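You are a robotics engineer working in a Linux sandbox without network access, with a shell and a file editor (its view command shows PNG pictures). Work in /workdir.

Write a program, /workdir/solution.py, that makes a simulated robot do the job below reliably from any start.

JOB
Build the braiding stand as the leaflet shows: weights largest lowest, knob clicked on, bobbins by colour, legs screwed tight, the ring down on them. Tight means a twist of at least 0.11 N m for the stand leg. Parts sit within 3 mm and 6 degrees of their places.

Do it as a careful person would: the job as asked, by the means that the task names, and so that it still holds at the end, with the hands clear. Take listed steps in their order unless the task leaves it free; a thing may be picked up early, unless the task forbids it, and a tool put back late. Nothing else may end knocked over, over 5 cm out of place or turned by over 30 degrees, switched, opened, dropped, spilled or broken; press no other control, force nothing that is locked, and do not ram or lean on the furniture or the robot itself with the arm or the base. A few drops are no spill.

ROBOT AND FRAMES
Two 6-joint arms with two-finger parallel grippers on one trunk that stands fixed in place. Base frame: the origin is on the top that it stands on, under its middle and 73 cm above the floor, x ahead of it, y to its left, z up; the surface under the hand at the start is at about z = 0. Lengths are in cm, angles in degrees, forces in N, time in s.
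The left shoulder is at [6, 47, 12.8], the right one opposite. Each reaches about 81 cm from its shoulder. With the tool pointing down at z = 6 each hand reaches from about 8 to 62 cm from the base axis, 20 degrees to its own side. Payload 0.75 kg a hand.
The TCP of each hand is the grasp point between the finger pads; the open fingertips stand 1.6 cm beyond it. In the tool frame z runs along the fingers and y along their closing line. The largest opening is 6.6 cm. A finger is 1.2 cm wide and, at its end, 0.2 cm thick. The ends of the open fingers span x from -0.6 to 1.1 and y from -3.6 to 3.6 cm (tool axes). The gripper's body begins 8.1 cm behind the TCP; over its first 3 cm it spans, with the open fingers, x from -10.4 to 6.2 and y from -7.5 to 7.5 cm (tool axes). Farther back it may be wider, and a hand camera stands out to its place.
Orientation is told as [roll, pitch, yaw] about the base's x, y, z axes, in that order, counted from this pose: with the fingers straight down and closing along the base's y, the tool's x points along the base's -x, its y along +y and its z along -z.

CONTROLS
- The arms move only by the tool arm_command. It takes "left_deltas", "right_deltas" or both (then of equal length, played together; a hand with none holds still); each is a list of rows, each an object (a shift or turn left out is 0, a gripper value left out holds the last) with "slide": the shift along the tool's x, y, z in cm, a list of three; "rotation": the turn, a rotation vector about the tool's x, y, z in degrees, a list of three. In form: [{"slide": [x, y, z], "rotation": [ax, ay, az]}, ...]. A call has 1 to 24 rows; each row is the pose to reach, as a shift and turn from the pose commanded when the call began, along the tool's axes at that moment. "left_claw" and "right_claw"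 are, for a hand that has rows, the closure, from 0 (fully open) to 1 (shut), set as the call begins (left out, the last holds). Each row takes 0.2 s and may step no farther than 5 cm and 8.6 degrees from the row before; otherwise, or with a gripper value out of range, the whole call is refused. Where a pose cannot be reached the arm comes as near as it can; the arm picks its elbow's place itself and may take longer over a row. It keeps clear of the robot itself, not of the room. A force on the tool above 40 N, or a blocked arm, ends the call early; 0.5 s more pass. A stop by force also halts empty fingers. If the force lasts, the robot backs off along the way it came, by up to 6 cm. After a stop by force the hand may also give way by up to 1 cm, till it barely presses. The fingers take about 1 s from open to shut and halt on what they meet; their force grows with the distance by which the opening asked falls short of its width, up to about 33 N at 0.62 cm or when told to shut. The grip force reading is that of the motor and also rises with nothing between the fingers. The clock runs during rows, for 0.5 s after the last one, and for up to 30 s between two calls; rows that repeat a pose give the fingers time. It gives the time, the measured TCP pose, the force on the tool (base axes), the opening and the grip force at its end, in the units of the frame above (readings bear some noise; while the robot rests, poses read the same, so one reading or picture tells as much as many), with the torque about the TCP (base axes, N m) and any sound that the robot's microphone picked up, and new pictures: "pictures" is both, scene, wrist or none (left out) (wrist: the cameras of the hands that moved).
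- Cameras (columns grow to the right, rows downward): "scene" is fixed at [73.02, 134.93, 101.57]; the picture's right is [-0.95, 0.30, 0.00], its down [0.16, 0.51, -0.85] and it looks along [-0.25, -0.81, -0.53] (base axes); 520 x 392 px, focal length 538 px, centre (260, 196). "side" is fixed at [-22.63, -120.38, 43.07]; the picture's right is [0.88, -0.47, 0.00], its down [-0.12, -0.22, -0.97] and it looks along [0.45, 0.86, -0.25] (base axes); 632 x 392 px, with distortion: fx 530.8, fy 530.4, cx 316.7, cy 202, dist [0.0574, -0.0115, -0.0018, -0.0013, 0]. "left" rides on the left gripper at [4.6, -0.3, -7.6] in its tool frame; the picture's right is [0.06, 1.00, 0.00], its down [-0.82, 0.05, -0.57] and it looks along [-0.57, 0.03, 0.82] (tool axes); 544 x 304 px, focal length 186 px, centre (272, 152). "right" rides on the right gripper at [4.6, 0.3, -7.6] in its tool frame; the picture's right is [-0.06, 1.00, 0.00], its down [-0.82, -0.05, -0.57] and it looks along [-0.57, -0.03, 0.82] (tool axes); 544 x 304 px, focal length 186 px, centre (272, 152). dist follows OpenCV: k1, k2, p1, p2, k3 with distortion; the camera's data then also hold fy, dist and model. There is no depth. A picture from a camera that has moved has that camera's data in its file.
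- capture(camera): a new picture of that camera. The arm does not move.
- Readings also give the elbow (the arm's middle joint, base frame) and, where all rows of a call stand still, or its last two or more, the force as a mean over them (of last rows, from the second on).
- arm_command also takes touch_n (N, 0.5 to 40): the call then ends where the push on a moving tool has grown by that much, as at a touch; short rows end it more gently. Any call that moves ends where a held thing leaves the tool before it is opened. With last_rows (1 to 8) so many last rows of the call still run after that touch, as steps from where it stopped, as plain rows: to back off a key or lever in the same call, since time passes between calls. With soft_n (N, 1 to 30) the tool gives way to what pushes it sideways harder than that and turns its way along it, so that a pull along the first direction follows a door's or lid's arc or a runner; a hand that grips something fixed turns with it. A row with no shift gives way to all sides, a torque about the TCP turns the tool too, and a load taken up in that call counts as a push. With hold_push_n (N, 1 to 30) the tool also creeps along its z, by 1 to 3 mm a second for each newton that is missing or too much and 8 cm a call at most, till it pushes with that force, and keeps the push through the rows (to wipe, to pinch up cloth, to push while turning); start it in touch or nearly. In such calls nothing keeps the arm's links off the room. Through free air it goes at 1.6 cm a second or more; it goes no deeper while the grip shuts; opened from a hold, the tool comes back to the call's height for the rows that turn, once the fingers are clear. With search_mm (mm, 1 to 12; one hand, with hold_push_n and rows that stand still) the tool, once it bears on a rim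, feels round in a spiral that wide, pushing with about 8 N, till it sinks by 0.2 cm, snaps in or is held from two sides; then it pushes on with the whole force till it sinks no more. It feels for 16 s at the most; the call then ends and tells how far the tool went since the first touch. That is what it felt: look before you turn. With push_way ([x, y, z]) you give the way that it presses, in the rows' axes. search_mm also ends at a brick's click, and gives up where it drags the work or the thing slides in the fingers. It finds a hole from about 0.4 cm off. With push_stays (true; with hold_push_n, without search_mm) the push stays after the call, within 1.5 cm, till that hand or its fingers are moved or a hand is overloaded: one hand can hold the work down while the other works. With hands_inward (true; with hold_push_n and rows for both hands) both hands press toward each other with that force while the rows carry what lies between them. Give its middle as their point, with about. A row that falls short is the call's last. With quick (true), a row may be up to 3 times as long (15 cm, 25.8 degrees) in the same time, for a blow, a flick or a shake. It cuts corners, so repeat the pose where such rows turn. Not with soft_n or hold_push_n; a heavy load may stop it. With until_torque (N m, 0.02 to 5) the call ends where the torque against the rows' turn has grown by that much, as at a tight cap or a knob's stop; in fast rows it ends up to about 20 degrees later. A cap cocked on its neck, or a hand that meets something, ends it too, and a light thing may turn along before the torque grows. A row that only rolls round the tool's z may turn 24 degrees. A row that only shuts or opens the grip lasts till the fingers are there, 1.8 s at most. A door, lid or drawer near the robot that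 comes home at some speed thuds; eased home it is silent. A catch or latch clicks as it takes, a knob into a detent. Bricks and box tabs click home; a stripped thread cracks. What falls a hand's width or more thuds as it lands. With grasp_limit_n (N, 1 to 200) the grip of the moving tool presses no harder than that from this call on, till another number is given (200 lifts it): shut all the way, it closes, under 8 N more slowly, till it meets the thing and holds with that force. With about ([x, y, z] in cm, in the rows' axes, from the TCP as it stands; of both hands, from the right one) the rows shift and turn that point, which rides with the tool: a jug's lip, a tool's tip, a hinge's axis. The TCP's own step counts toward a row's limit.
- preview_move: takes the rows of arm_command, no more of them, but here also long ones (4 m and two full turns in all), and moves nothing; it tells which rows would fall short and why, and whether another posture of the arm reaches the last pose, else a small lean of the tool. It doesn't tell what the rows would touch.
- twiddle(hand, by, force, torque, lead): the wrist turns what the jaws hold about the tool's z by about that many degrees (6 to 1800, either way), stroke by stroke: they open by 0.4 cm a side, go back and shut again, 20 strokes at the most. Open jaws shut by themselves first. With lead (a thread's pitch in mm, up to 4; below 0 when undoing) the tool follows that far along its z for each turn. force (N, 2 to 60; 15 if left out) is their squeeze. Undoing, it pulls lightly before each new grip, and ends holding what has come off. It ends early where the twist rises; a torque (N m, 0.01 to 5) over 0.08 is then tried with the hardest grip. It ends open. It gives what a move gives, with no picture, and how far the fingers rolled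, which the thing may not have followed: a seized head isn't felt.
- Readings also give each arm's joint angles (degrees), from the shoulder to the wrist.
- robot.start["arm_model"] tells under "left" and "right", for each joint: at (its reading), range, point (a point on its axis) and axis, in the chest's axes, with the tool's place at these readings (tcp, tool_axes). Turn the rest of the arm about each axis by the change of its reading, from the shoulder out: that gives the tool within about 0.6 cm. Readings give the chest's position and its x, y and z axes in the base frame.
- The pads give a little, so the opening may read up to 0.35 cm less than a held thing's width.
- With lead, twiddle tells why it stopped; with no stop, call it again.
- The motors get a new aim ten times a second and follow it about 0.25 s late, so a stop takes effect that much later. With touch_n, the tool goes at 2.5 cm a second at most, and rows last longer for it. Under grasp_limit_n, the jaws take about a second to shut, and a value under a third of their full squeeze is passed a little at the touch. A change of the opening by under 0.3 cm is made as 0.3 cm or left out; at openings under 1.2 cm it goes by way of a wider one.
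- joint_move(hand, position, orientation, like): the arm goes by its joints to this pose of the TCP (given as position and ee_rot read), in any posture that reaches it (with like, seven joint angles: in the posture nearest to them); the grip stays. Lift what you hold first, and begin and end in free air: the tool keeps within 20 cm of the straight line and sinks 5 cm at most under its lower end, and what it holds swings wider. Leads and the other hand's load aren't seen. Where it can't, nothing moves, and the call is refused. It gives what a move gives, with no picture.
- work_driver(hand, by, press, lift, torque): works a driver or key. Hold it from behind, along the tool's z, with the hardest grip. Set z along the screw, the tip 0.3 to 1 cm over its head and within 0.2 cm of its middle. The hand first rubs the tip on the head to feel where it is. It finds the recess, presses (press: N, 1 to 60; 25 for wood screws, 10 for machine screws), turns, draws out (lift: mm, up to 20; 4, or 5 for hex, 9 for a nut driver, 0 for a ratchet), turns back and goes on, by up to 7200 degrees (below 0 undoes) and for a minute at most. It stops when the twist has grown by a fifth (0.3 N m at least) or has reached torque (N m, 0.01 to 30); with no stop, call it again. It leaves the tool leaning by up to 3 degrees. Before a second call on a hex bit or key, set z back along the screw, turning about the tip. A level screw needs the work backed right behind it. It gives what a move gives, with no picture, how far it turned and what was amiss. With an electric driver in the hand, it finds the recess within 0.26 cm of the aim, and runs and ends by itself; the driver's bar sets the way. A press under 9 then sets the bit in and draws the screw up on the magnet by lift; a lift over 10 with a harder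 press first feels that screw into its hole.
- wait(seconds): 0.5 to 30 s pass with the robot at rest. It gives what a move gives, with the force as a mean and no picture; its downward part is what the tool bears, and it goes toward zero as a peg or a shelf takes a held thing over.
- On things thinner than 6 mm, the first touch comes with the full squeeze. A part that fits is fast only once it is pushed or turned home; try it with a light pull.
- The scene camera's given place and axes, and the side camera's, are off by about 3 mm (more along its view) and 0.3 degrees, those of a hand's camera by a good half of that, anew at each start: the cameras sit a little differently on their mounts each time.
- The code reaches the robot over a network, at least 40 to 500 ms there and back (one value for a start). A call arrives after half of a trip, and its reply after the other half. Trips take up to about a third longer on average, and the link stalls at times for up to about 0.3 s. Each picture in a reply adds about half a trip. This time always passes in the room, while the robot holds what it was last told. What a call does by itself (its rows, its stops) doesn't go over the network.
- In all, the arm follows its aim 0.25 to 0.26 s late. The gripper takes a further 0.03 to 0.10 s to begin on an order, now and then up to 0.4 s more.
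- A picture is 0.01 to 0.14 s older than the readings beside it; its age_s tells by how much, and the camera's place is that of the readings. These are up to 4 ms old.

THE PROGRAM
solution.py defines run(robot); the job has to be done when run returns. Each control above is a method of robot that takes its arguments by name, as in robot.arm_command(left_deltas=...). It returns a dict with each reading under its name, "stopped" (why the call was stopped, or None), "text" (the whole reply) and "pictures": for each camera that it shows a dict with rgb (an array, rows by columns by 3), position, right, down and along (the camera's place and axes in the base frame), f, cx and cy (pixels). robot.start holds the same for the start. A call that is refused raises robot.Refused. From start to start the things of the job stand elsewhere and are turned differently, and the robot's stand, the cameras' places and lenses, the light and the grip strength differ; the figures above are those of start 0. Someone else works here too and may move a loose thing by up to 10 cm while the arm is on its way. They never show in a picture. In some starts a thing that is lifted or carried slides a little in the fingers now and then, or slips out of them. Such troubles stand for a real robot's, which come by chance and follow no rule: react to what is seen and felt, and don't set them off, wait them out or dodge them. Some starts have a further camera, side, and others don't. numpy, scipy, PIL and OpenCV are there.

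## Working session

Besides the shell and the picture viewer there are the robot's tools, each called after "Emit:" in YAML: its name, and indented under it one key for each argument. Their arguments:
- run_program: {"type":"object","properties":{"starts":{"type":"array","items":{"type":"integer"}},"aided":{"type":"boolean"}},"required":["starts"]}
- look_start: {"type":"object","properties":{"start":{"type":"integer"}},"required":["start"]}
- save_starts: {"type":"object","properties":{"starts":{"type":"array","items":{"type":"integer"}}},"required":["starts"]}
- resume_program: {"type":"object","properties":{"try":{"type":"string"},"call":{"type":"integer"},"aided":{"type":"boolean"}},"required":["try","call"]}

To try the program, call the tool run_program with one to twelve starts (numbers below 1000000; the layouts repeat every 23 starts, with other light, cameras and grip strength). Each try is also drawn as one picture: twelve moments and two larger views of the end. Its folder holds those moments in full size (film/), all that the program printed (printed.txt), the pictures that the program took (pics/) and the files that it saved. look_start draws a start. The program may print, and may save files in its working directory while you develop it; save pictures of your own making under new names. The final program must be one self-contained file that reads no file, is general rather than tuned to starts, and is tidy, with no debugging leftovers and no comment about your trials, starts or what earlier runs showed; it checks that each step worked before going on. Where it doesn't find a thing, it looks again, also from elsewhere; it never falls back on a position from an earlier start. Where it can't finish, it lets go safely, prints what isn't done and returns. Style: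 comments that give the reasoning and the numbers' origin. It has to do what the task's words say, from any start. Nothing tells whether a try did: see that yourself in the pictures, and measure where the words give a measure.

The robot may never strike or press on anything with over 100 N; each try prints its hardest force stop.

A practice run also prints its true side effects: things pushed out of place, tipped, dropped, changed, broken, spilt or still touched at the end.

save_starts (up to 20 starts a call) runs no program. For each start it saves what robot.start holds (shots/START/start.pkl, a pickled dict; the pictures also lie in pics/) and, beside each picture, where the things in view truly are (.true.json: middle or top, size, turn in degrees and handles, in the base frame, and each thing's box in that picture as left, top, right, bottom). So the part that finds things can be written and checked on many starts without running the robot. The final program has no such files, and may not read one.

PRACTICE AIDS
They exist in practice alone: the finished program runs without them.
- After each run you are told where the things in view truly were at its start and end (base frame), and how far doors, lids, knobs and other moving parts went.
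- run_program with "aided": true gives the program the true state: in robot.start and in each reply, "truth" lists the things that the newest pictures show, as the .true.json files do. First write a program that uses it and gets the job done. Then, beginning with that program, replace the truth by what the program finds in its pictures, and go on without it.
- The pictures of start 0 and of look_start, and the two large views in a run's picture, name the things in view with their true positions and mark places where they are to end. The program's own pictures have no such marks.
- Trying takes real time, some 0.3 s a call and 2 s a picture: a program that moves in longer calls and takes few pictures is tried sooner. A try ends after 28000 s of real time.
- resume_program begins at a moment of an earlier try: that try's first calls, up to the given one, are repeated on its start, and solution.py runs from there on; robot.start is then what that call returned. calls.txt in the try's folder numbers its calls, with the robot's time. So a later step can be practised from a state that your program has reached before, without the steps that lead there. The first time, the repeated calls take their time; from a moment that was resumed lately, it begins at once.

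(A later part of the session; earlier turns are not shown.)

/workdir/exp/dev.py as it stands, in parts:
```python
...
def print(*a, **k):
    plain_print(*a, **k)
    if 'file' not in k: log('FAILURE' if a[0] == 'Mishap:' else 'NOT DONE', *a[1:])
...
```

Emit:
run_program:
  starts: [230,231,232,233,234,235,236,237,238,239,240,241]

```text
start 230: the program ran to its end; ended at 1613 s after 868 calls; force stops 0; side effects: none; picture: runs/054_start230/film.png
truly, at the start (base frame, cm): braiding stand base middle [36.2, -2.0, 4.1], turned -83.0 degrees; largest counterweight middle [44.3, -38.5, 0.6], turned -36.0 degrees; large counterweight middle [53.6, -28.7, 0.6], turned -22.0 degrees; small counterweight middle [25.0, -34.1, 0.6], turned -127.0 degrees; smallest counterweight middle [31.5, -47.4, 0.6], turned 113.0 degrees; braiding bobbin middle [42.1, -19.8, 1.8], turned -119.0 degrees; braiding bobbin middle [23.2, -46.2, 1.8], turned -7.0 degrees; braiding bobbin middle [11.7, -11.2, 1.8], turned 109.0 degrees; braiding bobbin middle [35.5, -34.9, 1.8], turned -150.0 degrees; braiding bobbin middle [25.9, -40.5, 1.8], turned 104.0 degrees; braiding bobbin middle [13.2, -22.5, 1.8], turned -109.0 degrees; braiding bobbin middle [23.3, -25.1, 1.8], turned 32.0 degrees; braiding bobbin middle [34.1, -19.7, 1.8], turned -63.0 degrees; top ring middle [39.9, 26.7, 0.8], turned -68.0 degrees; weight knob middle [47.3, -27.9, 1.1], turned -88.0 degrees; stand leg middle [19.1, 31.9, 8.7], turned -105.0 degrees
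truly, at the end (base frame, cm): braiding stand base middle [35.8, -2.2, 4.1], turned -83.0 degrees; largest counterweight middle [35.8, -2.2, 2.8], turned 45.0 degrees; large counterweight middle [35.8, -2.1, 4.0], turned -59.0 degrees; small counterweight middle [35.8, -2.1, 5.2], turned -135.0 degrees; smallest counterweight middle [35.8, -2.1, 6.4], turned 118.0 degrees; braiding bobbin middle [45.3, -4.2, 4.0], turned -92.0 degrees; braiding bobbin middle [26.3, -0.2, 4.0], turned 76.0 degrees; braiding bobbin middle [44.6, 2.0, 4.0], turned 150.0 degrees; braiding bobbin middle [27.0, -6.3, 4.0], turned -128.0 degrees; braiding bobbin middle [33.8, -11.6, 4.0], turned 111.0 degrees; braiding bobbin middle [37.8, 7.3, 4.0], turned -175.0 degrees; braiding bobbin middle [40.0, -10.9, 4.0], turned 29.0 degrees; braiding bobbin middle [31.7, 6.6, 4.0], turned -46.0 degrees; top ring middle [35.8, -2.1, 16.0], turned -173.0 degrees; weight knob middle [35.8, -2.2, 8.2], turned -21.0 degrees; stand leg middle [40.2, -5.7, 9.5], turned -117.0 degrees

start 231: the program ran to its end; ended at 1432 s after 806 calls; force stops 0; side effects: none; picture: runs/054_start231/film.png
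truly, at the start (base frame, cm): braiding stand base middle [32.8, -0.6, 4.1], turned -93.0 degrees; largest counterweight middle [44.3, -42.6, 0.6], turned -160.0 degrees; large counterweight middle [13.1, -27.7, 0.6], turned 27.0 degrees; small counterweight middle [38.5, -19.0, 0.6], turned 79.0 degrees; smallest counterweight middle [47.3, -31.1, 0.6], turned 140.0 degrees; braiding bobbin middle [41.9, -26.9, 1.8], turned -81.0 degrees; braiding bobbin middle [25.3, -43.6, 1.8], turned 114.0 degrees; braiding bobbin middle [25.7, -18.6, 1.8], turned -17.0 degrees; braiding bobbin middle [34.3, -31.7, 1.8], turned -115.0 degrees; braiding bobbin middle [32.3, -38.0, 1.8], turned 38.0 degrees; braiding bobbin middle [16.1, -21.1, 1.8], turned -99.0 degrees; braiding bobbin middle [27.2, -26.5, 1.8], turned -75.0 degrees; braiding bobbin middle [31.8, -20.1, 1.8], turned 72.0 degrees; top ring middle [37.0, 28.4, 0.8], turned -105.0 degrees; weight knob middle [59.1, -32.8, 1.1], turned 48.0 degrees; stand leg middle [20.6, 35.6, 8.7], turned -100.0 degrees
truly, at the end (base frame, cm): braiding stand base middle [32.4, -1.2, 4.1], turned -95.0 degrees; largest counterweight middle [32.3, -1.3, 2.8], turned -88.0 degrees; large counterweight middle [32.3, -1.2, 4.0], turned 23.0 degrees; small counterweight middle [32.4, -1.2, 5.2], turned 104.0 degrees; smallest counterweight middle [32.4, -1.2, 6.4], turned -148.0 degrees; braiding bobbin middle [41.2, -5.1, 4.0], turned -58.0 degrees; braiding bobbin middle [23.5, 2.7, 4.0], turned 122.0 degrees; braiding bobbin middle [22.9, -3.5, 4.0], turned 48.0 degrees; braiding bobbin middle [41.8, 1.0, 4.0], turned -118.0 degrees; braiding bobbin middle [28.4, -10.0, 4.0], turned 48.0 degrees; braiding bobbin middle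 [36.3, 7.6, 4.0], turned -105.0 degrees; braiding bobbin middle [30.2, 8.2, 4.0], turned -45.0 degrees; braiding bobbin middle [34.6, -10.7, 4.0], turned 77.0 degrees; top ring middle [32.4, -1.3, 16.0], turned -95.0 degrees; stand leg middle [36.0, -5.6, 9.5], turned -119.0 degrees; stand leg middle [28.0, -4.8, 9.5], turned -73.0 degrees

start 232: the program ran to its end; ended at 1503 s after 837 calls; force stops 0; side effects: none; picture: runs/054_start232/film.png
truly, at the start (base frame, cm): braiding stand base middle [35.1, -2.4, 4.1], turned 92.0 degrees; largest counterweight middle [5.1, -30.7, 0.6], turned -91.0 degrees; large counterweight middle [51.9, -34.9, 0.6], turned 3.0 degrees; small counterweight middle [15.4, -25.4, 0.6], turned 128.0 degrees; smallest counterweight middle [12.2, -13.6, 0.6], turned -14.0 degrees; braiding bobbin middle [30.5, -25.5, 1.8], turned -58.0 degrees; braiding bobbin middle [25.4, -43.0, 1.8], turned 108.0 degrees; braiding bobbin middle [18.7, -17.0, 1.8], turned -61.0 degrees; braiding bobbin middle [42.1, -33.0, 1.8], turned -110.0 degrees; braiding bobbin middle [36.7, -41.9, 1.8], turned -129.0 degrees; braiding bobbin middle [36.5, -31.7, 1.8], turned 5.0 degrees; braiding bobbin middle [24.3, -35.0, 1.8], turned -55.0 degrees; braiding bobbin middle [31.2, -18.8, 1.8], turned -81.0 degrees; top ring middle [39.7, 24.7, 0.8], turned -92.0 degrees; weight knob middle [43.4, -27.7, 1.1], turned -95.0 degrees; stand leg middle [23.4, 30.7, 8.7], turned -115.0 degrees
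truly, at the end (base frame, cm): braiding stand base middle [34.9, -2.9, 4.1], turned 91.0 degrees; largest counterweight middle [34.9, -2.9, 2.8], turned -120.0 degrees; large counterweight middle [34.9, -2.9, 4.0], turned 62.0 degrees; small counterweight middle [34.9, -2.9, 5.2], turned 130.0 degrees; smallest counterweight middle [34.9, -2.9, 6.4], turned -12.0 degrees; braiding bobbin middle [44.1, -5.7, 4.0], turned -52.0 degrees; braiding bobbin middle [25.6, 0.0, 4.0], turned 173.0 degrees; braiding bobbin middle [44.0, 0.4, 4.0], turned -67.0 degrees; braiding bobbin middle [25.8, -6.2, 4.0], turned -36.0 degrees; braiding bobbin middle [32.0, -12.1, 4.0], turned -129.0 degrees; braiding bobbin middle [37.8, 6.4, 4.0], turned 36.0 degrees; braiding bobbin middle [31.6, 6.2, 4.0], turned -23.0 degrees; braiding bobbin middle [38.1, -12.0, 4.0], turned -112.0 degrees; top ring middle [34.9, -2.9, 16.0], turned -89.0 degrees; weight knob middle [34.9, -2.9, 8.2], turned -109.0 degrees; stand leg middle [39.0, -6.8, 9.5], turned -114.0 degrees

start 233: the program ran to its end; ended at 1473 s after 855 calls; force stops 0; side effects: none; picture: runs/054_start233/film.png
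truly, at the start (base frame, cm): braiding stand base middle [30.7, -0.1, 4.1], turned -92.0 degrees; largest counterweight middle [53.1, -26.5, 0.6], turned 79.0 degrees; large counterweight middle [40.8, -18.6, 0.6], turned -25.0 degrees; small counterweight middle [24.0, -47.4, 0.6], turned -61.0 degrees; smallest counterweight middle [54.5, -44.7, 0.6], turned -135.0 degrees; braiding bobbin middle [28.6, -24.5, 1.8], turned 42.0 degrees; braiding bobbin middle [11.2, -28.7, 1.8], turned 137.0 degrees; braiding bobbin middle [12.3, -17.8, 1.8], turned 100.0 degrees; braiding bobbin middle [29.7, -33.2, 1.8], turned -112.0 degrees; braiding bobbin middle [36.7, -44.1, 1.8], turned -70.0 degrees; braiding bobbin middle [20.9, -17.0, 1.8], turned 34.0 degrees; braiding bobbin middle [19.8, -24.1, 1.8], turned 137.0 degrees; braiding bobbin middle [31.1, -16.6, 1.8], turned 35.0 degrees; top ring middle [40.8, 25.9, 0.8], turned -70.0 degrees; weight knob middle [34.9, -30.2, 1.1], turned -19.0 degrees; stand leg middle [24.1, 34.9, 8.7], turned -109.0 degrees
truly, at the end (base frame, cm): braiding stand base middle [30.2, -0.8, 4.1], turned -93.0 degrees; largest counterweight middle [30.2, -0.8, 2.8], turned 74.0 degrees; large counterweight middle [30.2, -0.8, 4.0], turned 0.0 degrees; small counterweight middle [30.2, -0.8, 5.2], turned -22.0 degrees; smallest counterweight middle [30.2, -0.8, 6.4], turned -78.0 degrees; braiding bobbin middle [39.2, -4.3, 4.0], turned 53.0 degrees; braiding bobbin middle [21.2, 2.8, 4.0], turned 125.0 degrees; braiding bobbin middle [39.6, 1.9, 4.0], turned 69.0 degrees; braiding bobbin middle [20.8, -3.4, 4.0], turned -75.0 degrees; braiding bobbin middle [26.7, -9.8, 4.0], turned -40.0 degrees; braiding bobbin middle [33.7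, 8.3, 4.0], turned 92.0 degrees; braiding bobbin middle [32.9, -10.1, 4.0], turned 126.0 degrees; braiding bobbin middle [27.6, 8.6, 4.0], turned 50.0 degrees; top ring middle [30.2, -0.8, 16.0], turned -93.0 degrees; weight knob middle [30.2, -0.8, 8.2], turned 8.0 degrees; stand leg middle [34.0, -5.0, 9.5], turned -113.0 degrees

start 234: the program ran to its end; ended at 1579 s after 910 calls; force stops 0; side effects: none; picture: runs/054_start234/film.png
truly, at the start (base frame, cm): braiding stand base middle [32.5, 4.8, 4.1], turned -92.0 degrees; largest counterweight middle [49.0, -22.3, 0.6], turned -76.0 degrees; large counterweight middle [37.7, -22.1, 0.6], turned -8.0 degrees; small counterweight middle [33.9, -28.8, 0.6], turned -128.0 degrees; smallest counterweight middle [20.5, -27.6, 0.6], turned -175.0 degrees; braiding bobbin middle [34.0, -15.8, 1.8], turned -63.0 degrees; braiding bobbin middle [12.2, -26.2, 1.8], turned 0.0 degrees; braiding bobbin middle [16.5, -10.4, 1.8], turned -153.0 degrees; braiding bobbin middle [29.0, -21.4, 1.8], turned -89.0 degrees; braiding bobbin middle [38.8, -38.2, 1.8], turned 120.0 degrees; braiding bobbin middle [13.9, -19.2, 1.8], turned -71.0 degrees; braiding bobbin middle [29.3, -39.7, 1.8], turned -56.0 degrees; braiding bobbin middle [22.7, -16.8, 1.8], turned -81.0 degrees; top ring middle [31.7, 28.5, 0.8], turned -89.0 degrees; weight knob middle [56.1, -20.9, 1.1], turned -65.0 degrees; stand leg middle [11.3, 28.2, 8.7], turned -79.0 degrees
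truly, at the end (base frame, cm): braiding stand base middle [32.3, 4.3, 4.1], turned -91.0 degrees; largest counterweight middle [32.2, 4.2, 2.8], turned -78.0 degrees; large counterweight middle [32.3, 4.3, 4.0], turned -5.0 degrees; small counterweight middle [32.2, 4.3, 5.2], turned -100.0 degrees; smallest counterweight middle [32.2, 4.3, 6.4], turned 168.0 degrees; braiding bobbin middle [23.1, 7.5, 4.0], turned 36.0 degrees; braiding bobbin middle [41.4, 1.1, 4.0], turned -7.0 degrees; braiding bobbin middle [41.5, 7.3, 4.0], turned -113.0 degrees; braiding bobbin middle [23.0, 1.3, 4.0], turned -84.0 degrees; braiding bobbin middle [29.1, -4.9, 4.0], turned 141.0 degrees; braiding bobbin middle [35.5, 13.5, 4.0], turned 21.0 degrees; braiding bobbin middle [35.2, -5.0, 4.0], turned -9.0 degrees; braiding bobbin middle [29.3, 13.5, 4.0], turned -84.0 degrees; top ring middle [32.3, 4.3, 16.0], turned -91.0 degrees; weight knob middle [32.3, 4.3, 8.2], turned -54.0 degrees; stand leg middle [36.2, 0.2, 9.5], turned -66.0 degrees
Mishap: the base is not where it was

start 235: the program ran to its end; ended at 1521 s after 854 calls; force stops 0; side effects: none; picture: runs/054_start235/film.png
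truly, at the start (base frame, cm): braiding stand base middle [20.4, 8.6, 4.1], turned -3.0 degrees; largest counterweight middle [8.8, -16.9, 0.6], turned -161.0 degrees; large counterweight middle [40.7, 6.6, 0.6], turned -98.0 degrees; small counterweight middle [11.1, -30.9, 0.6], turned -91.0 degrees; smallest counterweight middle [62.9, -17.0, 0.6], turned 141.0 degrees; braiding bobbin middle [39.4, -7.4, 1.8], turned -91.0 degrees; braiding bobbin middle [34.2, -25.9, 1.8], turned 74.0 degrees; braiding bobbin middle [26.1, -11.6, 1.8], turned -111.0 degrees; braiding bobbin middle [46.7, -17.1, 1.8], turned -78.0 degrees; braiding bobbin middle [41.5, -25.0, 1.8], turned 179.0 degrees; braiding bobbin middle [19.3, -9.9, 1.8], turned -149.0 degrees; braiding bobbin middle [32.0, -15.3, 1.8], turned 160.0 degrees; braiding bobbin middle [33.1, -7.6, 1.8], turned -98.0 degrees; top ring middle [36.0, 32.9, 0.8], turned -82.0 degrees; weight knob middle [41.9, -16.8, 1.1], turned -86.0 degrees; stand leg middle [21.2, 41.8, 8.7], turned -94.0 degrees
truly, at the end (base frame, cm): braiding stand base middle [20.2, 8.7, 4.1], turned -3.0 degrees; largest counterweight middle [20.2, 8.7, 2.8], turned -164.0 degrees; large counterweight middle [20.2, 8.7, 4.0], turned -129.0 degrees; small counterweight middle [20.2, 8.7, 5.2], turned 42.0 degrees; smallest counterweight middle [20.2, 8.7, 6.4], turned 105.0 degrees; braiding bobbin middle [23.8, 17.8, 4.0], turned 170.0 degrees; braiding bobbin middle [16.6, -0.3, 4.0], turned 73.0 degrees; braiding bobbin middle [17.6, 18.0, 4.0], turned -70.0 degrees; braiding bobbin middle [22.8, -0.7, 4.0], turned -66.0 degrees; braiding bobbin middle [29.3, 5.2, 4.0], turned -132.0 degrees; braiding bobbin middle [11.2,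 12.2, 4.0], turned -145.0 degrees; braiding bobbin middle [10.9, 6.0, 4.0], turned -129.0 degrees; braiding bobbin middle [29.5, 11.4, 4.0], turned -99.0 degrees; top ring middle [20.3, 8.6, 16.0], turned -93.0 degrees; weight knob middle [20.2, 8.7, 8.2], turned -13.0 degrees; stand leg middle [16.4, 12.9, 9.5], turned -172.0 degrees

start 236: the program ran to its end; ended at 1399 s after 811 calls; force stops 0; side effects: none; picture: runs/054_start236/film.png
truly, at the start (base frame, cm): braiding stand base middle [34.0, -1.0, 4.1], turned -90.0 degrees; largest counterweight middle [40.3, -45.5, 0.6], turned 36.0 degrees; large counterweight middle [39.6, -20.9, 0.6], turned -101.0 degrees; small counterweight middle [8.1, -7.7, 0.6], turned -25.0 degrees; smallest counterweight middle [40.1, -28.5, 0.6], turned 21.0 degrees; braiding bobbin middle [28.4, -26.3, 1.8], turned 11.0 degrees; braiding bobbin middle [15.0, -31.9, 1.8], turned 100.0 degrees; braiding bobbin middle [15.7, -8.5, 1.8], turned 86.0 degrees; braiding bobbin middle [38.7, -38.3, 1.8], turned 98.0 degrees; braiding bobbin middle [24.7, -42.5, 1.8], turned 60.0 degrees; braiding bobbin middle [19.7, -17.6, 1.8], turned 4.0 degrees; braiding bobbin middle [22.3, -30.0, 1.8], turned 67.0 degrees; braiding bobbin middle [26.4, -17.6, 1.8], turned 149.0 degrees; top ring middle [40.5, 24.4, 0.8], turned -75.0 degrees; weight knob middle [52.3, -33.6, 1.1], turned 116.0 degrees; stand leg middle [20.6, 37.6, 8.7], turned -74.0 degrees
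truly, at the end (base frame, cm): braiding stand base middle [33.7, -1.0, 4.1], turned -89.0 degrees; largest counterweight middle [33.7, -1.0, 2.8], turned 69.0 degrees; large counterweight middle [33.7, -1.0, 4.0], turned -69.0 degrees; small counterweight middle [33.6, -1.0, 5.2], turned -54.0 degrees; smallest counterweight middle [33.7, -1.0, 6.4], turned 50.0 degrees; braiding bobbin middle [43.0, -3.9, 4.0], turned 38.0 degrees; braiding bobbin middle [24.5, 1.9, 4.0], turned 101.0 degrees; braiding bobbin middle [42.8, 2.2, 4.0], turned 114.0 degrees; braiding bobbin middle [24.5, -4.3, 4.0], turned 159.0 degrees; braiding bobbin middle [30.8, -10.2, 4.0], turned 53.0 degrees; braiding bobbin middle [36.7, 8.2, 4.0], turned 78.0 degrees; braiding bobbin middle [30.4, 8.1, 4.0], turned 83.0 degrees; braiding bobbin middle [37.0, -10.2, 4.0], turned 158.0 degrees; top ring middle [33.7, -1.1, 16.0], turned -179.0 degrees; weight knob middle [33.7, -1.0, 8.2], turned 162.0 degrees; stand leg middle [37.8, -4.9, 9.5], turned -104.0 degrees

start 237: the program ran to its end; ended at 1672 s after 830 calls; force stops 0; side effects: none; picture: runs/054_start237/film.png
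truly, at the start (base frame, cm): braiding stand base middle [27.4, -1.3, 4.1], turned -94.0 degrees; largest counterweight middle [40.1, -42.1, 0.6], turned 117.0 degrees; large counterweight middle [17.5, -19.0, 0.6], turned 176.0 degrees; small counterweight middle [44.3, -19.3, 0.6], turned 150.0 degrees; smallest counterweight middle [56.3, -27.2, 0.6], turned -14.0 degrees; braiding bobbin middle [43.0, -26.4, 1.8], turned -74.0 degrees; braiding bobbin middle [26.7, -33.9, 1.8], turned -12.0 degrees; braiding bobbin middle [25.8, -18.7, 1.8], turned 94.0 degrees; braiding bobbin middle [35.1, -25.0, 1.8], turned -83.0 degrees; braiding bobbin middle [42.2, -32.5, 1.8], turned -64.0 degrees; braiding bobbin middle [11.2, -24.9, 1.8], turned 20.0 degrees; braiding bobbin middle [17.8, -30.4, 1.8], turned 29.0 degrees; braiding bobbin middle [33.7, -18.1, 1.8], turned -87.0 degrees; top ring middle [40.2, 26.5, 0.8], turned -89.0 degrees; weight knob middle [51.0, -35.9, 1.1], turned -98.0 degrees; stand leg middle [23.6, 32.6, 8.7], turned -119.0 degrees
truly, at the end (base frame, cm): braiding stand base middle [26.3, -2.3, 4.1], turned -92.0 degrees; largest counterweight middle [26.3, -2.4, 2.8], turned -168.0 degrees; large counterweight middle [26.2, -2.4, 4.0], turned -153.0 degrees; small counterweight middle [26.3, -2.4, 5.2], turned 179.0 degrees; smallest counterweight middle [26.3, -2.3, 6.4], turned -45.0 degrees; braiding bobbin middle [17.2, 1.0, 4.0], turned -46.0 degrees; braiding bobbin middle [35.4, -5.6, 4.0], turned 16.0 degrees; braiding bobbin middle [35.6, 0.5, 4.0], turned 80.0 degrees; braiding bobbin middle [17.0, -5.2, 4.0], turned -84.0 degrees; braiding bobbin middle [22.9, -11.5, 4.0], turned -66.0 degrees; braiding bobbin middle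 [29.6, 6.7, 4.0], turned 31.0 degrees; braiding bobbin middle [23.4, 6.9, 4.0], turned 47.0 degrees; braiding bobbin middle [29.1, -11.6, 4.0], turned -99.0 degrees; top ring middle [26.3, -2.4, 16.0], turned -92.0 degrees; weight knob middle [26.3, -2.3, 8.2], turned -38.0 degrees; stand leg middle [30.2, -6.5, 9.5], turned -106.0 degrees

start 238: the program ran to its end; ended at 1403 s after 797 calls; force stops 0; side effects: none; picture: runs/054_start238/film.png
truly, at the start (base frame, cm): braiding stand base middle [25.3, -1.6, 4.1], turned -6.0 degrees; largest counterweight middle [49.5, -26.5, 0.6], turned -89.0 degrees; large counterweight middle [18.9, -33.8, 0.6], turned -27.0 degrees; small counterweight middle [39.5, -30.5, 0.6], turned -82.0 degrees; smallest counterweight middle [40.9, -16.6, 0.6], turned -179.0 degrees; braiding bobbin middle [31.5, -24.7, 1.8], turned -97.0 degrees; braiding bobbin middle [28.0, -37.9, 1.8], turned 49.0 degrees; braiding bobbin middle [25.7, -18.5, 1.8], turned -84.0 degrees; braiding bobbin middle [41.8, -23.7, 1.8], turned -8.0 degrees; braiding bobbin middle [42.9, -43.3, 1.8], turned 28.0 degrees; braiding bobbin middle [15.2, -19.8, 1.8], turned 79.0 degrees; braiding bobbin middle [29.5, -30.7, 1.8], turned -98.0 degrees; braiding bobbin middle [34.4, -18.7, 1.8], turned -98.0 degrees; top ring middle [41.8, 22.9, 0.8], turned -175.0 degrees; weight knob middle [56.9, -29.8, 1.1], turned 84.0 degrees; stand leg middle [27.4, 32.4, 8.7], turned -125.0 degrees
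truly, at the end (base frame, cm): braiding stand base middle [25.2, -2.0, 4.1], turned -6.0 degrees; largest counterweight middle [25.1, -2.0, 2.8], turned -81.0 degrees; large counterweight middle [25.1, -1.9, 4.0], turned 26.0 degrees; small counterweight middle [25.2, -2.0, 5.2], turned -61.0 degrees; smallest counterweight middle [25.2, -1.9, 6.4], turned 159.0 degrees; braiding bobbin middle [21.2, -10.8, 4.0], turned -118.0 degrees; braiding bobbin middle [29.2, 6.9, 4.0], turned 46.0 degrees; braiding bobbin middle [23.0, 7.5, 4.0], turned -78.0 degrees; braiding bobbin middle [27.4, -11.4, 4.0], turned 32.0 degrees; braiding bobbin middle [34.0, -6.0, 4.0], turned 77.0 degrees; braiding bobbin middle [16.4, 2.0, 4.0], turned 88.0 degrees; braiding bobbin middle [34.6, 0.2, 4.0], turned -76.0 degrees; braiding bobbin middle [15.7, -4.1, 4.0], turned -101.0 degrees; top ring middle [25.2, -2.0, 16.0], turned 174.0 degrees; weight knob middle [25.2, -2.0, 8.2], turned -148.0 degrees; stand leg middle [28.8, -6.3, 9.5], turned -117.0 degrees

start 239: the program ran to its end; ended at 1608 s after 846 calls; force stops 0; side effects: none; picture: runs/054_start239/film.png
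truly, at the start (base frame, cm): braiding stand base middle [29.0, 4.0, 4.1], turned -90.0 degrees; largest counterweight middle [49.4, -27.3, 0.6], turned -169.0 degrees; large counterweight middle [42.2, -15.1, 0.6], turned -98.0 degrees; small counterweight middle [34.7, -28.3, 0.6], turned -112.0 degrees; smallest counterweight middle [32.0, -36.9, 0.6], turned -114.0 degrees; braiding bobbin middle [24.1, -19.4, 1.8], turned 66.0 degrees; braiding bobbin middle [10.2, -35.0, 1.8], turned -27.0 degrees; braiding bobbin middle [15.2, -11.3, 1.8], turned 55.0 degrees; braiding bobbin middle [26.1, -28.6, 1.8], turned -77.0 degrees; braiding bobbin middle [12.4, -26.3, 1.8], turned -150.0 degrees; braiding bobbin middle [8.1, -9.2, 1.8], turned 106.0 degrees; braiding bobbin middle [9.0, -18.2, 1.8], turned -74.0 degrees; braiding bobbin middle [34.5, -13.6, 1.8], turned 36.0 degrees; top ring middle [36.4, 31.7, 0.8], turned -76.0 degrees; weight knob middle [25.6, -13.1, 1.1], turned 171.0 degrees; stand leg middle [16.3, 37.1, 8.7], turned -103.0 degrees
truly, at the end (base frame, cm): braiding stand base middle [29.1, 4.5, 4.1], turned -87.0 degrees; largest counterweight middle [29.1, 4.5, 2.8], turned -104.0 degrees; large counterweight middle [29.1, 4.5, 4.0], turned 9.0 degrees; small counterweight middle [29.1, 4.5, 5.2], turned -78.0 degrees; braiding bobbin middle [38.4, 2.0, 4.0], turned 71.0 degrees; braiding bobbin middle [19.8, 7.2, 4.0], turned 174.0 degrees; braiding bobbin middle [38.0, 8.2, 4.0], turned 96.0 degrees; braiding bobbin middle [20.1, 0.9, 4.0], turned -34.0 degrees; braiding bobbin middle [26.5, -4.8, 4.0], turned 168.0 degrees; braiding bobbin middle [31.6, 13.9, 4.0], turned 154.0 degrees; braiding bobbin middle [32.6, -4.5, 4.0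], turned -94.0 degrees; braiding bobbin middle [25.5, 13.6, 4.0], turned 54.0 degrees; top ring middle [29.1, 4.5, 16.0], turned -87.0 degrees; weight knob middle [29.1, 4.5, 8.2], turned 160.0 degrees; stand leg middle [24.9, 8.3, 9.5], turned -130.0 degrees; stand leg middle [32.8, 8.8, 9.5], turned -65.0 degrees

start 240: the program ran to its end; ended at 1624 s after 958 calls; force stops 0; side effects: none; picture: runs/054_start240/film.png
truly, at the start (base frame, cm): braiding stand base middle [35.7, 10.2, 4.1], turned -92.0 degrees; largest counterweight middle [41.5, -20.0, 0.6], turned -153.0 degrees; large counterweight middle [15.4, 6.2, 0.6], turned 108.0 degrees; small counterweight middle [9.9, -17.8, 0.6], turned -87.0 degrees; smallest counterweight middle [41.5, -12.2, 0.6], turned 47.0 degrees; braiding bobbin middle [33.1, -19.0, 1.8], turned 52.0 degrees; braiding bobbin middle [18.5, -32.8, 1.8], turned -23.0 degrees; braiding bobbin middle [14.6, -9.2, 1.8], turned 119.0 degrees; braiding bobbin middle [38.8, -29.7, 1.8], turned 89.0 degrees; braiding bobbin middle [46.1, -38.7, 1.8], turned -125.0 degrees; braiding bobbin middle [25.7, -20.0, 1.8], turned -75.0 degrees; braiding bobbin middle [18.5, -22.8, 1.8], turned 178.0 degrees; braiding bobbin middle [23.6, -7.7, 1.8], turned 13.0 degrees; top ring middle [37.4, 35.0, 0.8], turned -76.0 degrees; weight knob middle [49.4, -16.6, 1.1], turned -125.0 degrees; stand leg middle [9.4, 32.4, 8.7], turned -69.0 degrees
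truly, at the end (base frame, cm): braiding stand base middle [35.6, 10.6, 4.1], turned -91.0 degrees; largest counterweight middle [35.5, 10.6, 2.8], turned -95.0 degrees; large counterweight middle [35.5, 10.6, 4.0], turned 106.0 degrees; small counterweight middle [35.6, 10.6, 5.2], turned -43.0 degrees; smallest counterweight middle [35.6, 10.6, 6.4], turned 88.0 degrees; braiding bobbin middle [44.6, 7.3, 4.0], turned 93.0 degrees; braiding bobbin middle [26.4, 13.9, 4.0], turned -97.0 degrees; braiding bobbin middle [44.8, 13.5, 4.0], turned 171.0 degrees; braiding bobbin middle [26.3, 7.6, 4.0], turned 141.0 degrees; braiding bobbin middle [38.9, 19.7, 4.0], turned -86.0 degrees; braiding bobbin middle [32.2, 1.4, 4.0], turned -106.0 degrees; braiding bobbin middle [38.4, 1.3, 4.0], turned 171.0 degrees; braiding bobbin middle [32.7, 19.9, 4.0], turned 41.0 degrees; top ring middle [35.6, 10.5, 16.0], turned -92.0 degrees; weight knob middle [35.6, 10.6, 8.2], turned -83.0 degrees; stand leg middle [31.6, 14.7, 9.5], turned -10.0 degrees

start 241: the program ran to its end; ended at 1548 s after 792 calls; force stops 0; side effects: none; picture: runs/054_start241/film.png
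truly, at the start (base frame, cm): braiding stand base middle [33.2, -0.1, 4.1], turned -3.0 degrees; largest counterweight middle [40.2, -45.9, 0.6], turned 83.0 degrees; large counterweight middle [38.6, -30.3, 0.6], turned 19.0 degrees; small counterweight middle [20.2, -17.7, 0.6], turned -89.0 degrees; smallest counterweight middle [42.8, -20.1, 0.6], turned -76.0 degrees; braiding bobbin middle [27.1, -29.3, 1.8], turned -100.0 degrees; braiding bobbin middle [20.1, -42.1, 1.8], turned -52.0 degrees; braiding bobbin middle [26.0, -19.1, 1.8], turned -142.0 degrees; braiding bobbin middle [32.5, -32.5, 1.8], turned -87.0 degrees; braiding bobbin middle [26.8, -35.7, 1.8], turned -154.0 degrees; braiding bobbin middle [8.3, -22.9, 1.8], turned -45.0 degrees; braiding bobbin middle [21.3, -25.4, 1.8], turned 87.0 degrees; braiding bobbin middle [32.6, -20.6, 1.8], turned -55.0 degrees; top ring middle [41.0, 24.0, 0.8], turned -70.0 degrees; weight knob middle [50.7, -30.3, 1.1], turned -151.0 degrees; stand leg middle [21.0, 36.0, 8.7], turned -74.0 degrees
truly, at the end (base frame, cm): braiding stand base middle [32.9, 0.0, 4.1], turned -3.0 degrees; largest counterweight middle [32.9, 0.0, 2.8], turned 169.0 degrees; large counterweight middle [32.8, -0.1, 4.0], turned 61.0 degrees; small counterweight middle [32.9, 0.0, 5.2], turned -31.0 degrees; smallest counterweight middle [32.9, 0.0, 6.4], turned -63.0 degrees; braiding bobbin middle [36.4, 9.0, 4.0], turned -106.0 degrees; braiding bobbin middle [29.3, -9.0, 4.0], turned -173.0 degrees; braiding bobbin middle [30.2, 9.3, 4.0], turned -99.0 degrees; braiding bobbin middle [35.5, -9.4, 4.0], turned -29.0 degrees; braiding bobbin middle [41.9, -3.6, 4.0], turned -127.0 degrees; braiding bobbin middle [23.8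, 3.5, 4.0], turned -77.0 degrees; braiding bobbin middle [23.5, -2.6, 4.0], turned 93.0 degrees; braiding bobbin middle [42.2, 2.6, 4.0], turned -44.0 degrees; top ring middle [32.9, 0.0, 16.0], turned 177.0 degrees; weight knob middle [32.9, 0.0, 8.2], turned -109.0 degrees; stand leg middle [36.6, -4.2, 9.5], turned -107.0 degrees
```

```bash
cd /workdir; cat tools/last.py; for d in runs/054*; do echo $d: $(cat $d/printed.txt); done; ls runs/054_start234 runs/054_start234/film; head -20 runs/054_start234/calls.txt
```

```text
import sys,glob,cv2,numpy as np
# contact sheet: for each run dir, the picture k before the last one
k=int(sys.argv[2]) if len(sys.argv)>2 else 1
ims=[]
for d in sorted(glob.glob('/workdir/runs/%s*'%sys.argv[1])):
    f=sorted(glob.glob(d+'/pics/*.png'),key=lambda p:int(p.split('/')[-1].split('_')[0]))
    im=cv2.imread(f[-k]); im=cv2.resize(im,(544,304)); cv2.putText(im,d.split('start')[-1]+' '+f[-k].split('/')[-1],(4,296),0,.5,(0,255,255),1); ims.append(im)
while len(ims)%3: ims.append(ims[0]*0)
cv2.imwrite('/workdir/view/a.png',np.vstack([np.hstack(ims[i:i+3]) for i in range(0,len(ims),3)]))
runs/054_start230:
runs/054_start231:
runs/054_start232:
runs/054_start233:
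runs/054_start234: Mishap: the base is not where it was
runs/054_start235:
runs/054_start236:
runs/054_start237:
runs/054_start238:
runs/054_start239:
runs/054_start240:
runs/054_start241:
runs/054_start234:
calls.txt
film
film.png
pics
printed.txt
solution.py

runs/054_start234/film:
00_0s.png
01_53s.png
02_89s.png
03_178s.png
04_253s.png
05_391s.png
06_539s.png
07_776s.png
08_910s.png
09_1122s.png
10_1310s.png
11_1579s.png
1 3.7 s arm_command
2 7.1 s arm_command
3 7.2 s capture
4 10.9 s arm_command
5 10.9 s capture
6 13.1 s arm_command
7 13.2 s capture
8 15.4 s arm_command
9 15.4 s capture
10 18.2 s arm_command
11 18.3 s capture
12 21.1 s arm_command
13 21.1 s capture
14 23.3 s arm_command
15 23.4 s capture
16 26.1 s arm_command
17 26.2 s capture
18 27.8 s arm_command
19 27.9 s capture
20 31.5 s arm_command
```

```bash
cd /workdir && python3 tools/last.py 054_ 4
```

```text
(no output)
```

View /workdir/view/a.png

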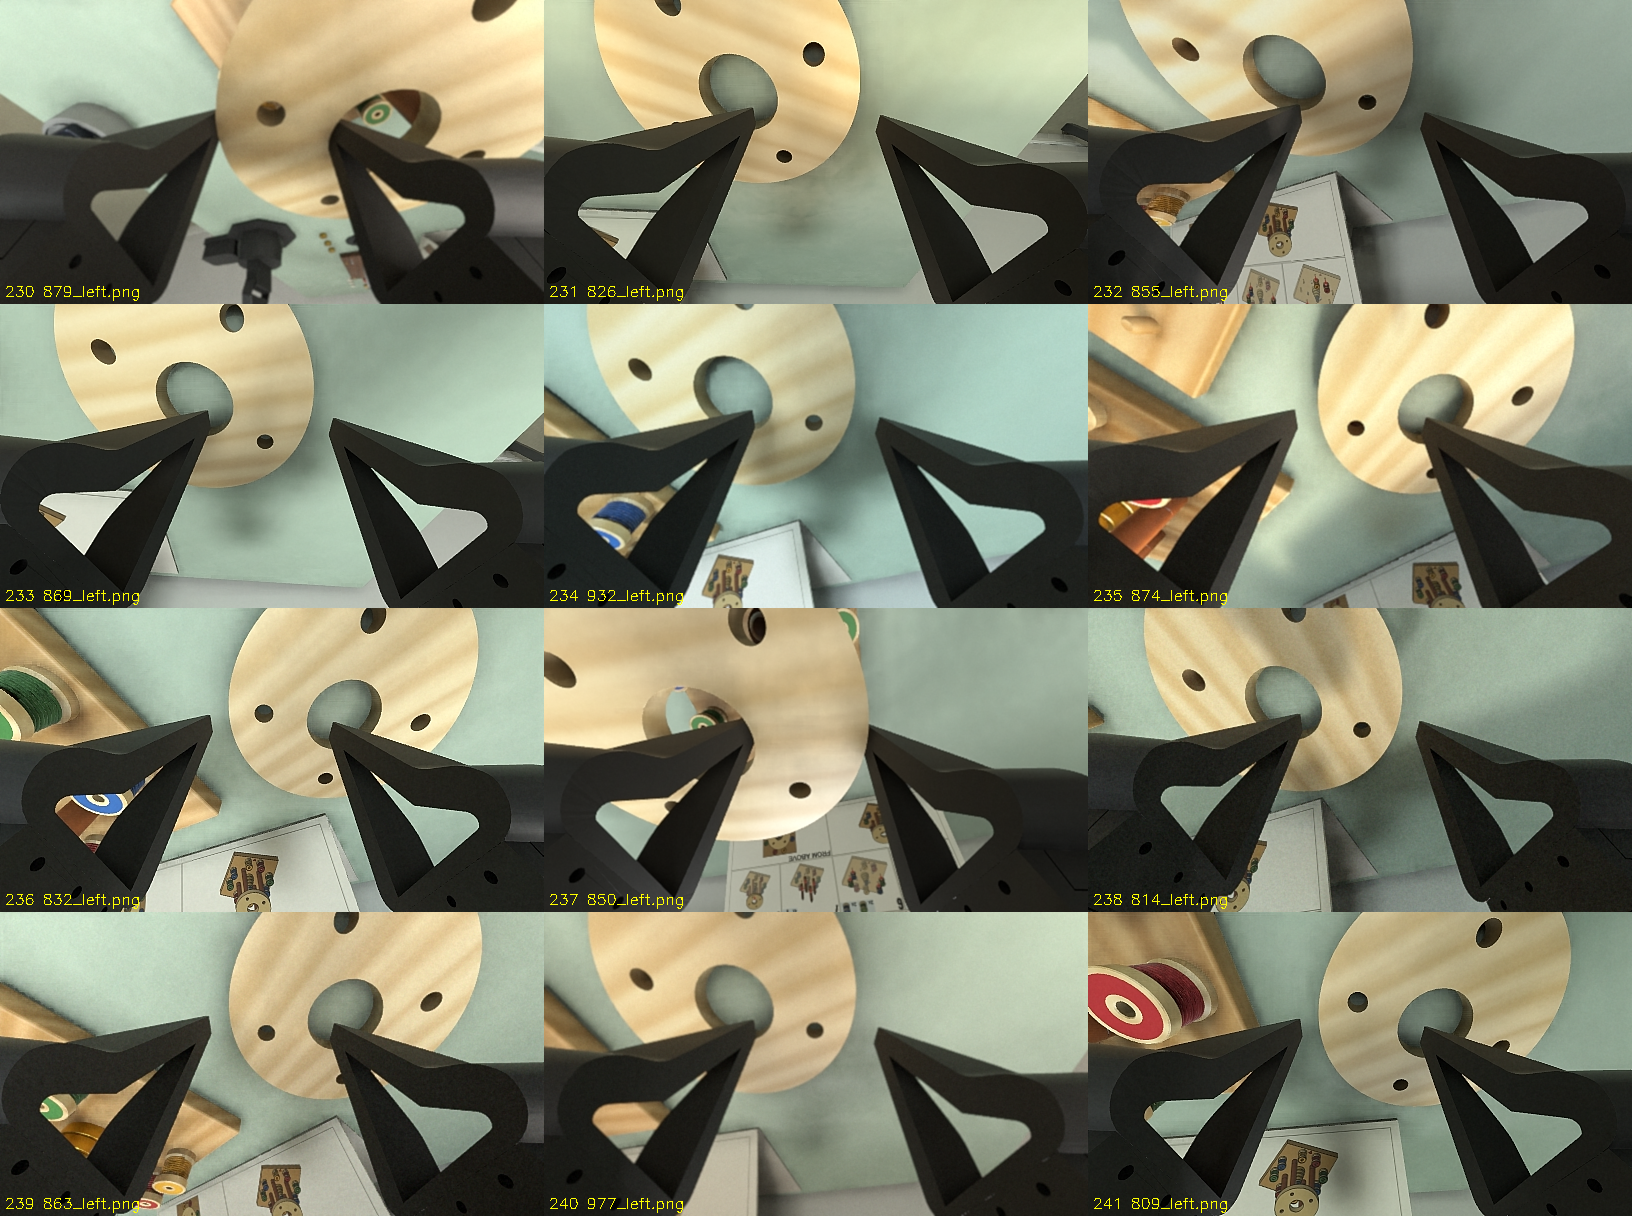

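```bash
cd /workdir && python3 - <<'E'
import cv2,glob,numpy as np
im=cv2.imread('runs/054_start231/film.png'); print(im.shape)
for f in sorted(glob.glob('runs/054_start231/film/*')): print(f,cv2.imread(f).shape)
E
cp runs/054_start231/film.png view/a.png
```

```text
(1000, 1280, 3)
runs/054_start231/film/00_0s.png (400, 640, 3)
runs/054_start231/film/01_38s.png (400, 640, 3)
runs/054_start231/film/02_84s.png (400, 640, 3)
runs/054_start231/film/03_159s.png (400, 640, 3)
runs/054_start231/film/04_223s.png (400, 640, 3)
runs/054_start231/film/05_347s.png (400, 640, 3)
runs/054_start231/film/06_479s.png (400, 640, 3)
runs/054_start231/film/07_728s.png (400, 640, 3)
runs/054_start231/film/08_855s.png (400, 640, 3)
runs/054_start231/film/09_1004s.png (400, 640, 3)
runs/054_start231/film/10_1237s.png (400, 640, 3)
runs/054_start231/film/11_1432s.png (400, 640, 3)
```

View /workdir/view/a.png

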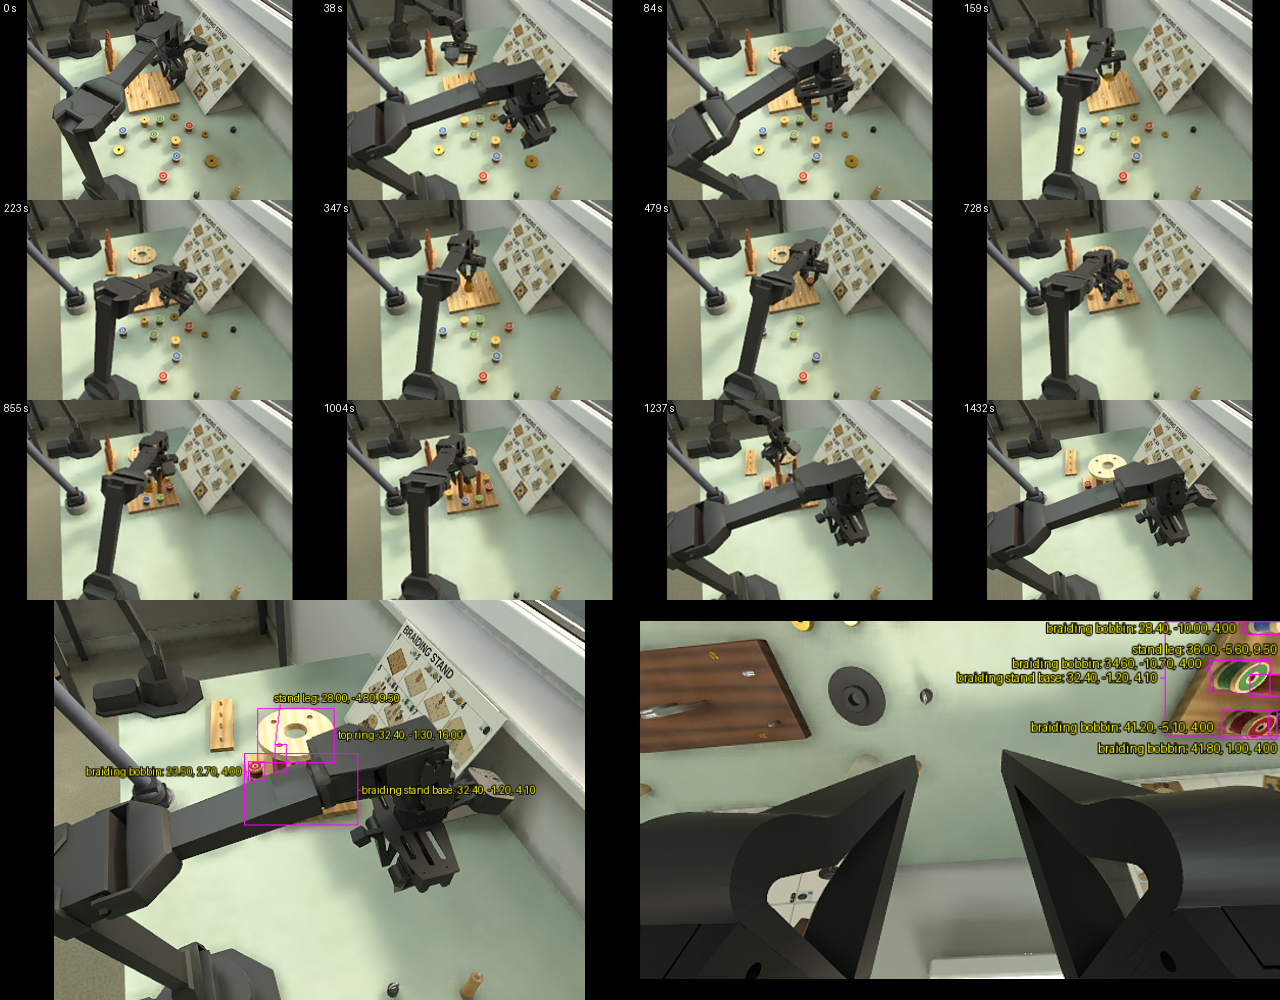

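```bash
cd /workdir && python3 - <<'E'
import glob,cv2,numpy as np
ims=[]
ks={'230':6,'237':7}
for d in sorted(glob.glob('/workdir/runs/054_*')):
    s=d.split('start')[-1]
    f=sorted(glob.glob(d+'/pics/*.png'),key=lambda p:int(p.split('/')[-1].split('_')[0]))
    k=ks.get(s,5)
    im=cv2.imread(f[-k]); im=cv2.resize(im,(544,304)); cv2.putText(im,s+' '+f[-k].split('/')[-1],(4,296),0,.5,(0,255,255),1); ims.append(im)
cv2.imwrite('/workdir/view/a.png',np.vstack([np.hstack(ims[i:i+3]) for i in range(0,len(ims),3)]))
E
```

```text
(no output)
```

View /workdir/view/a.png

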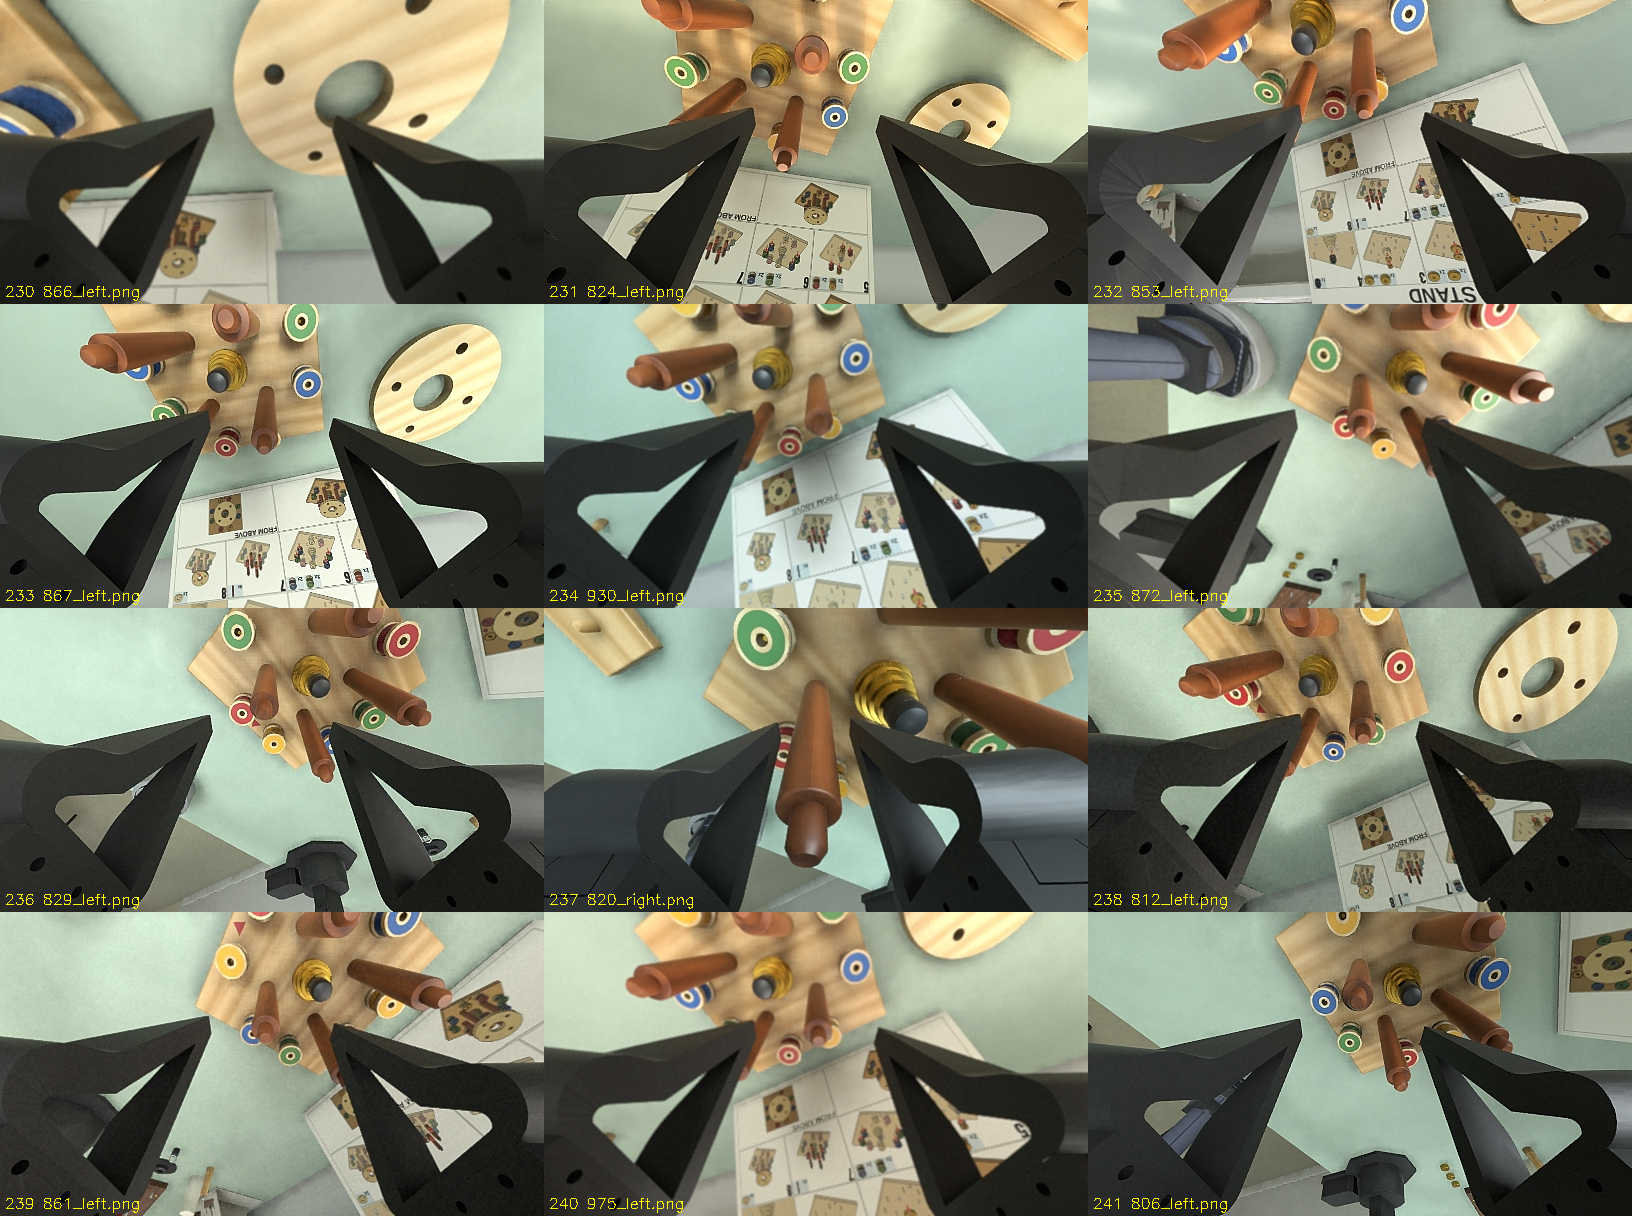

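```bash
cd /workdir && grep -n "^# -----" solution.py; sed -n '/^# -.* pictures/,/^# -.* keeping clear/p' solution.py | head -430
```

```text
14:# ---------------------------------------------------------------- geometry
111:# ---------------------------------------------------------------- the arm
390:# ---------------------------------------------------------------- seeing
676:# ---------------------------------------------------------------- the base as a calibration target
782:# ---------------------------------------------------------------- the loose parts
922:# ---------------------------------------------------------------- finding things from afar
1144:# ---------------------------------------------------------------- finding what has fallen
1228:# ---------------------------------------------------------------- keeping clear and in reach
1394:# ---------------------------------------------------------------- what lies where
1690:# ---------------------------------------------------------------- building
```

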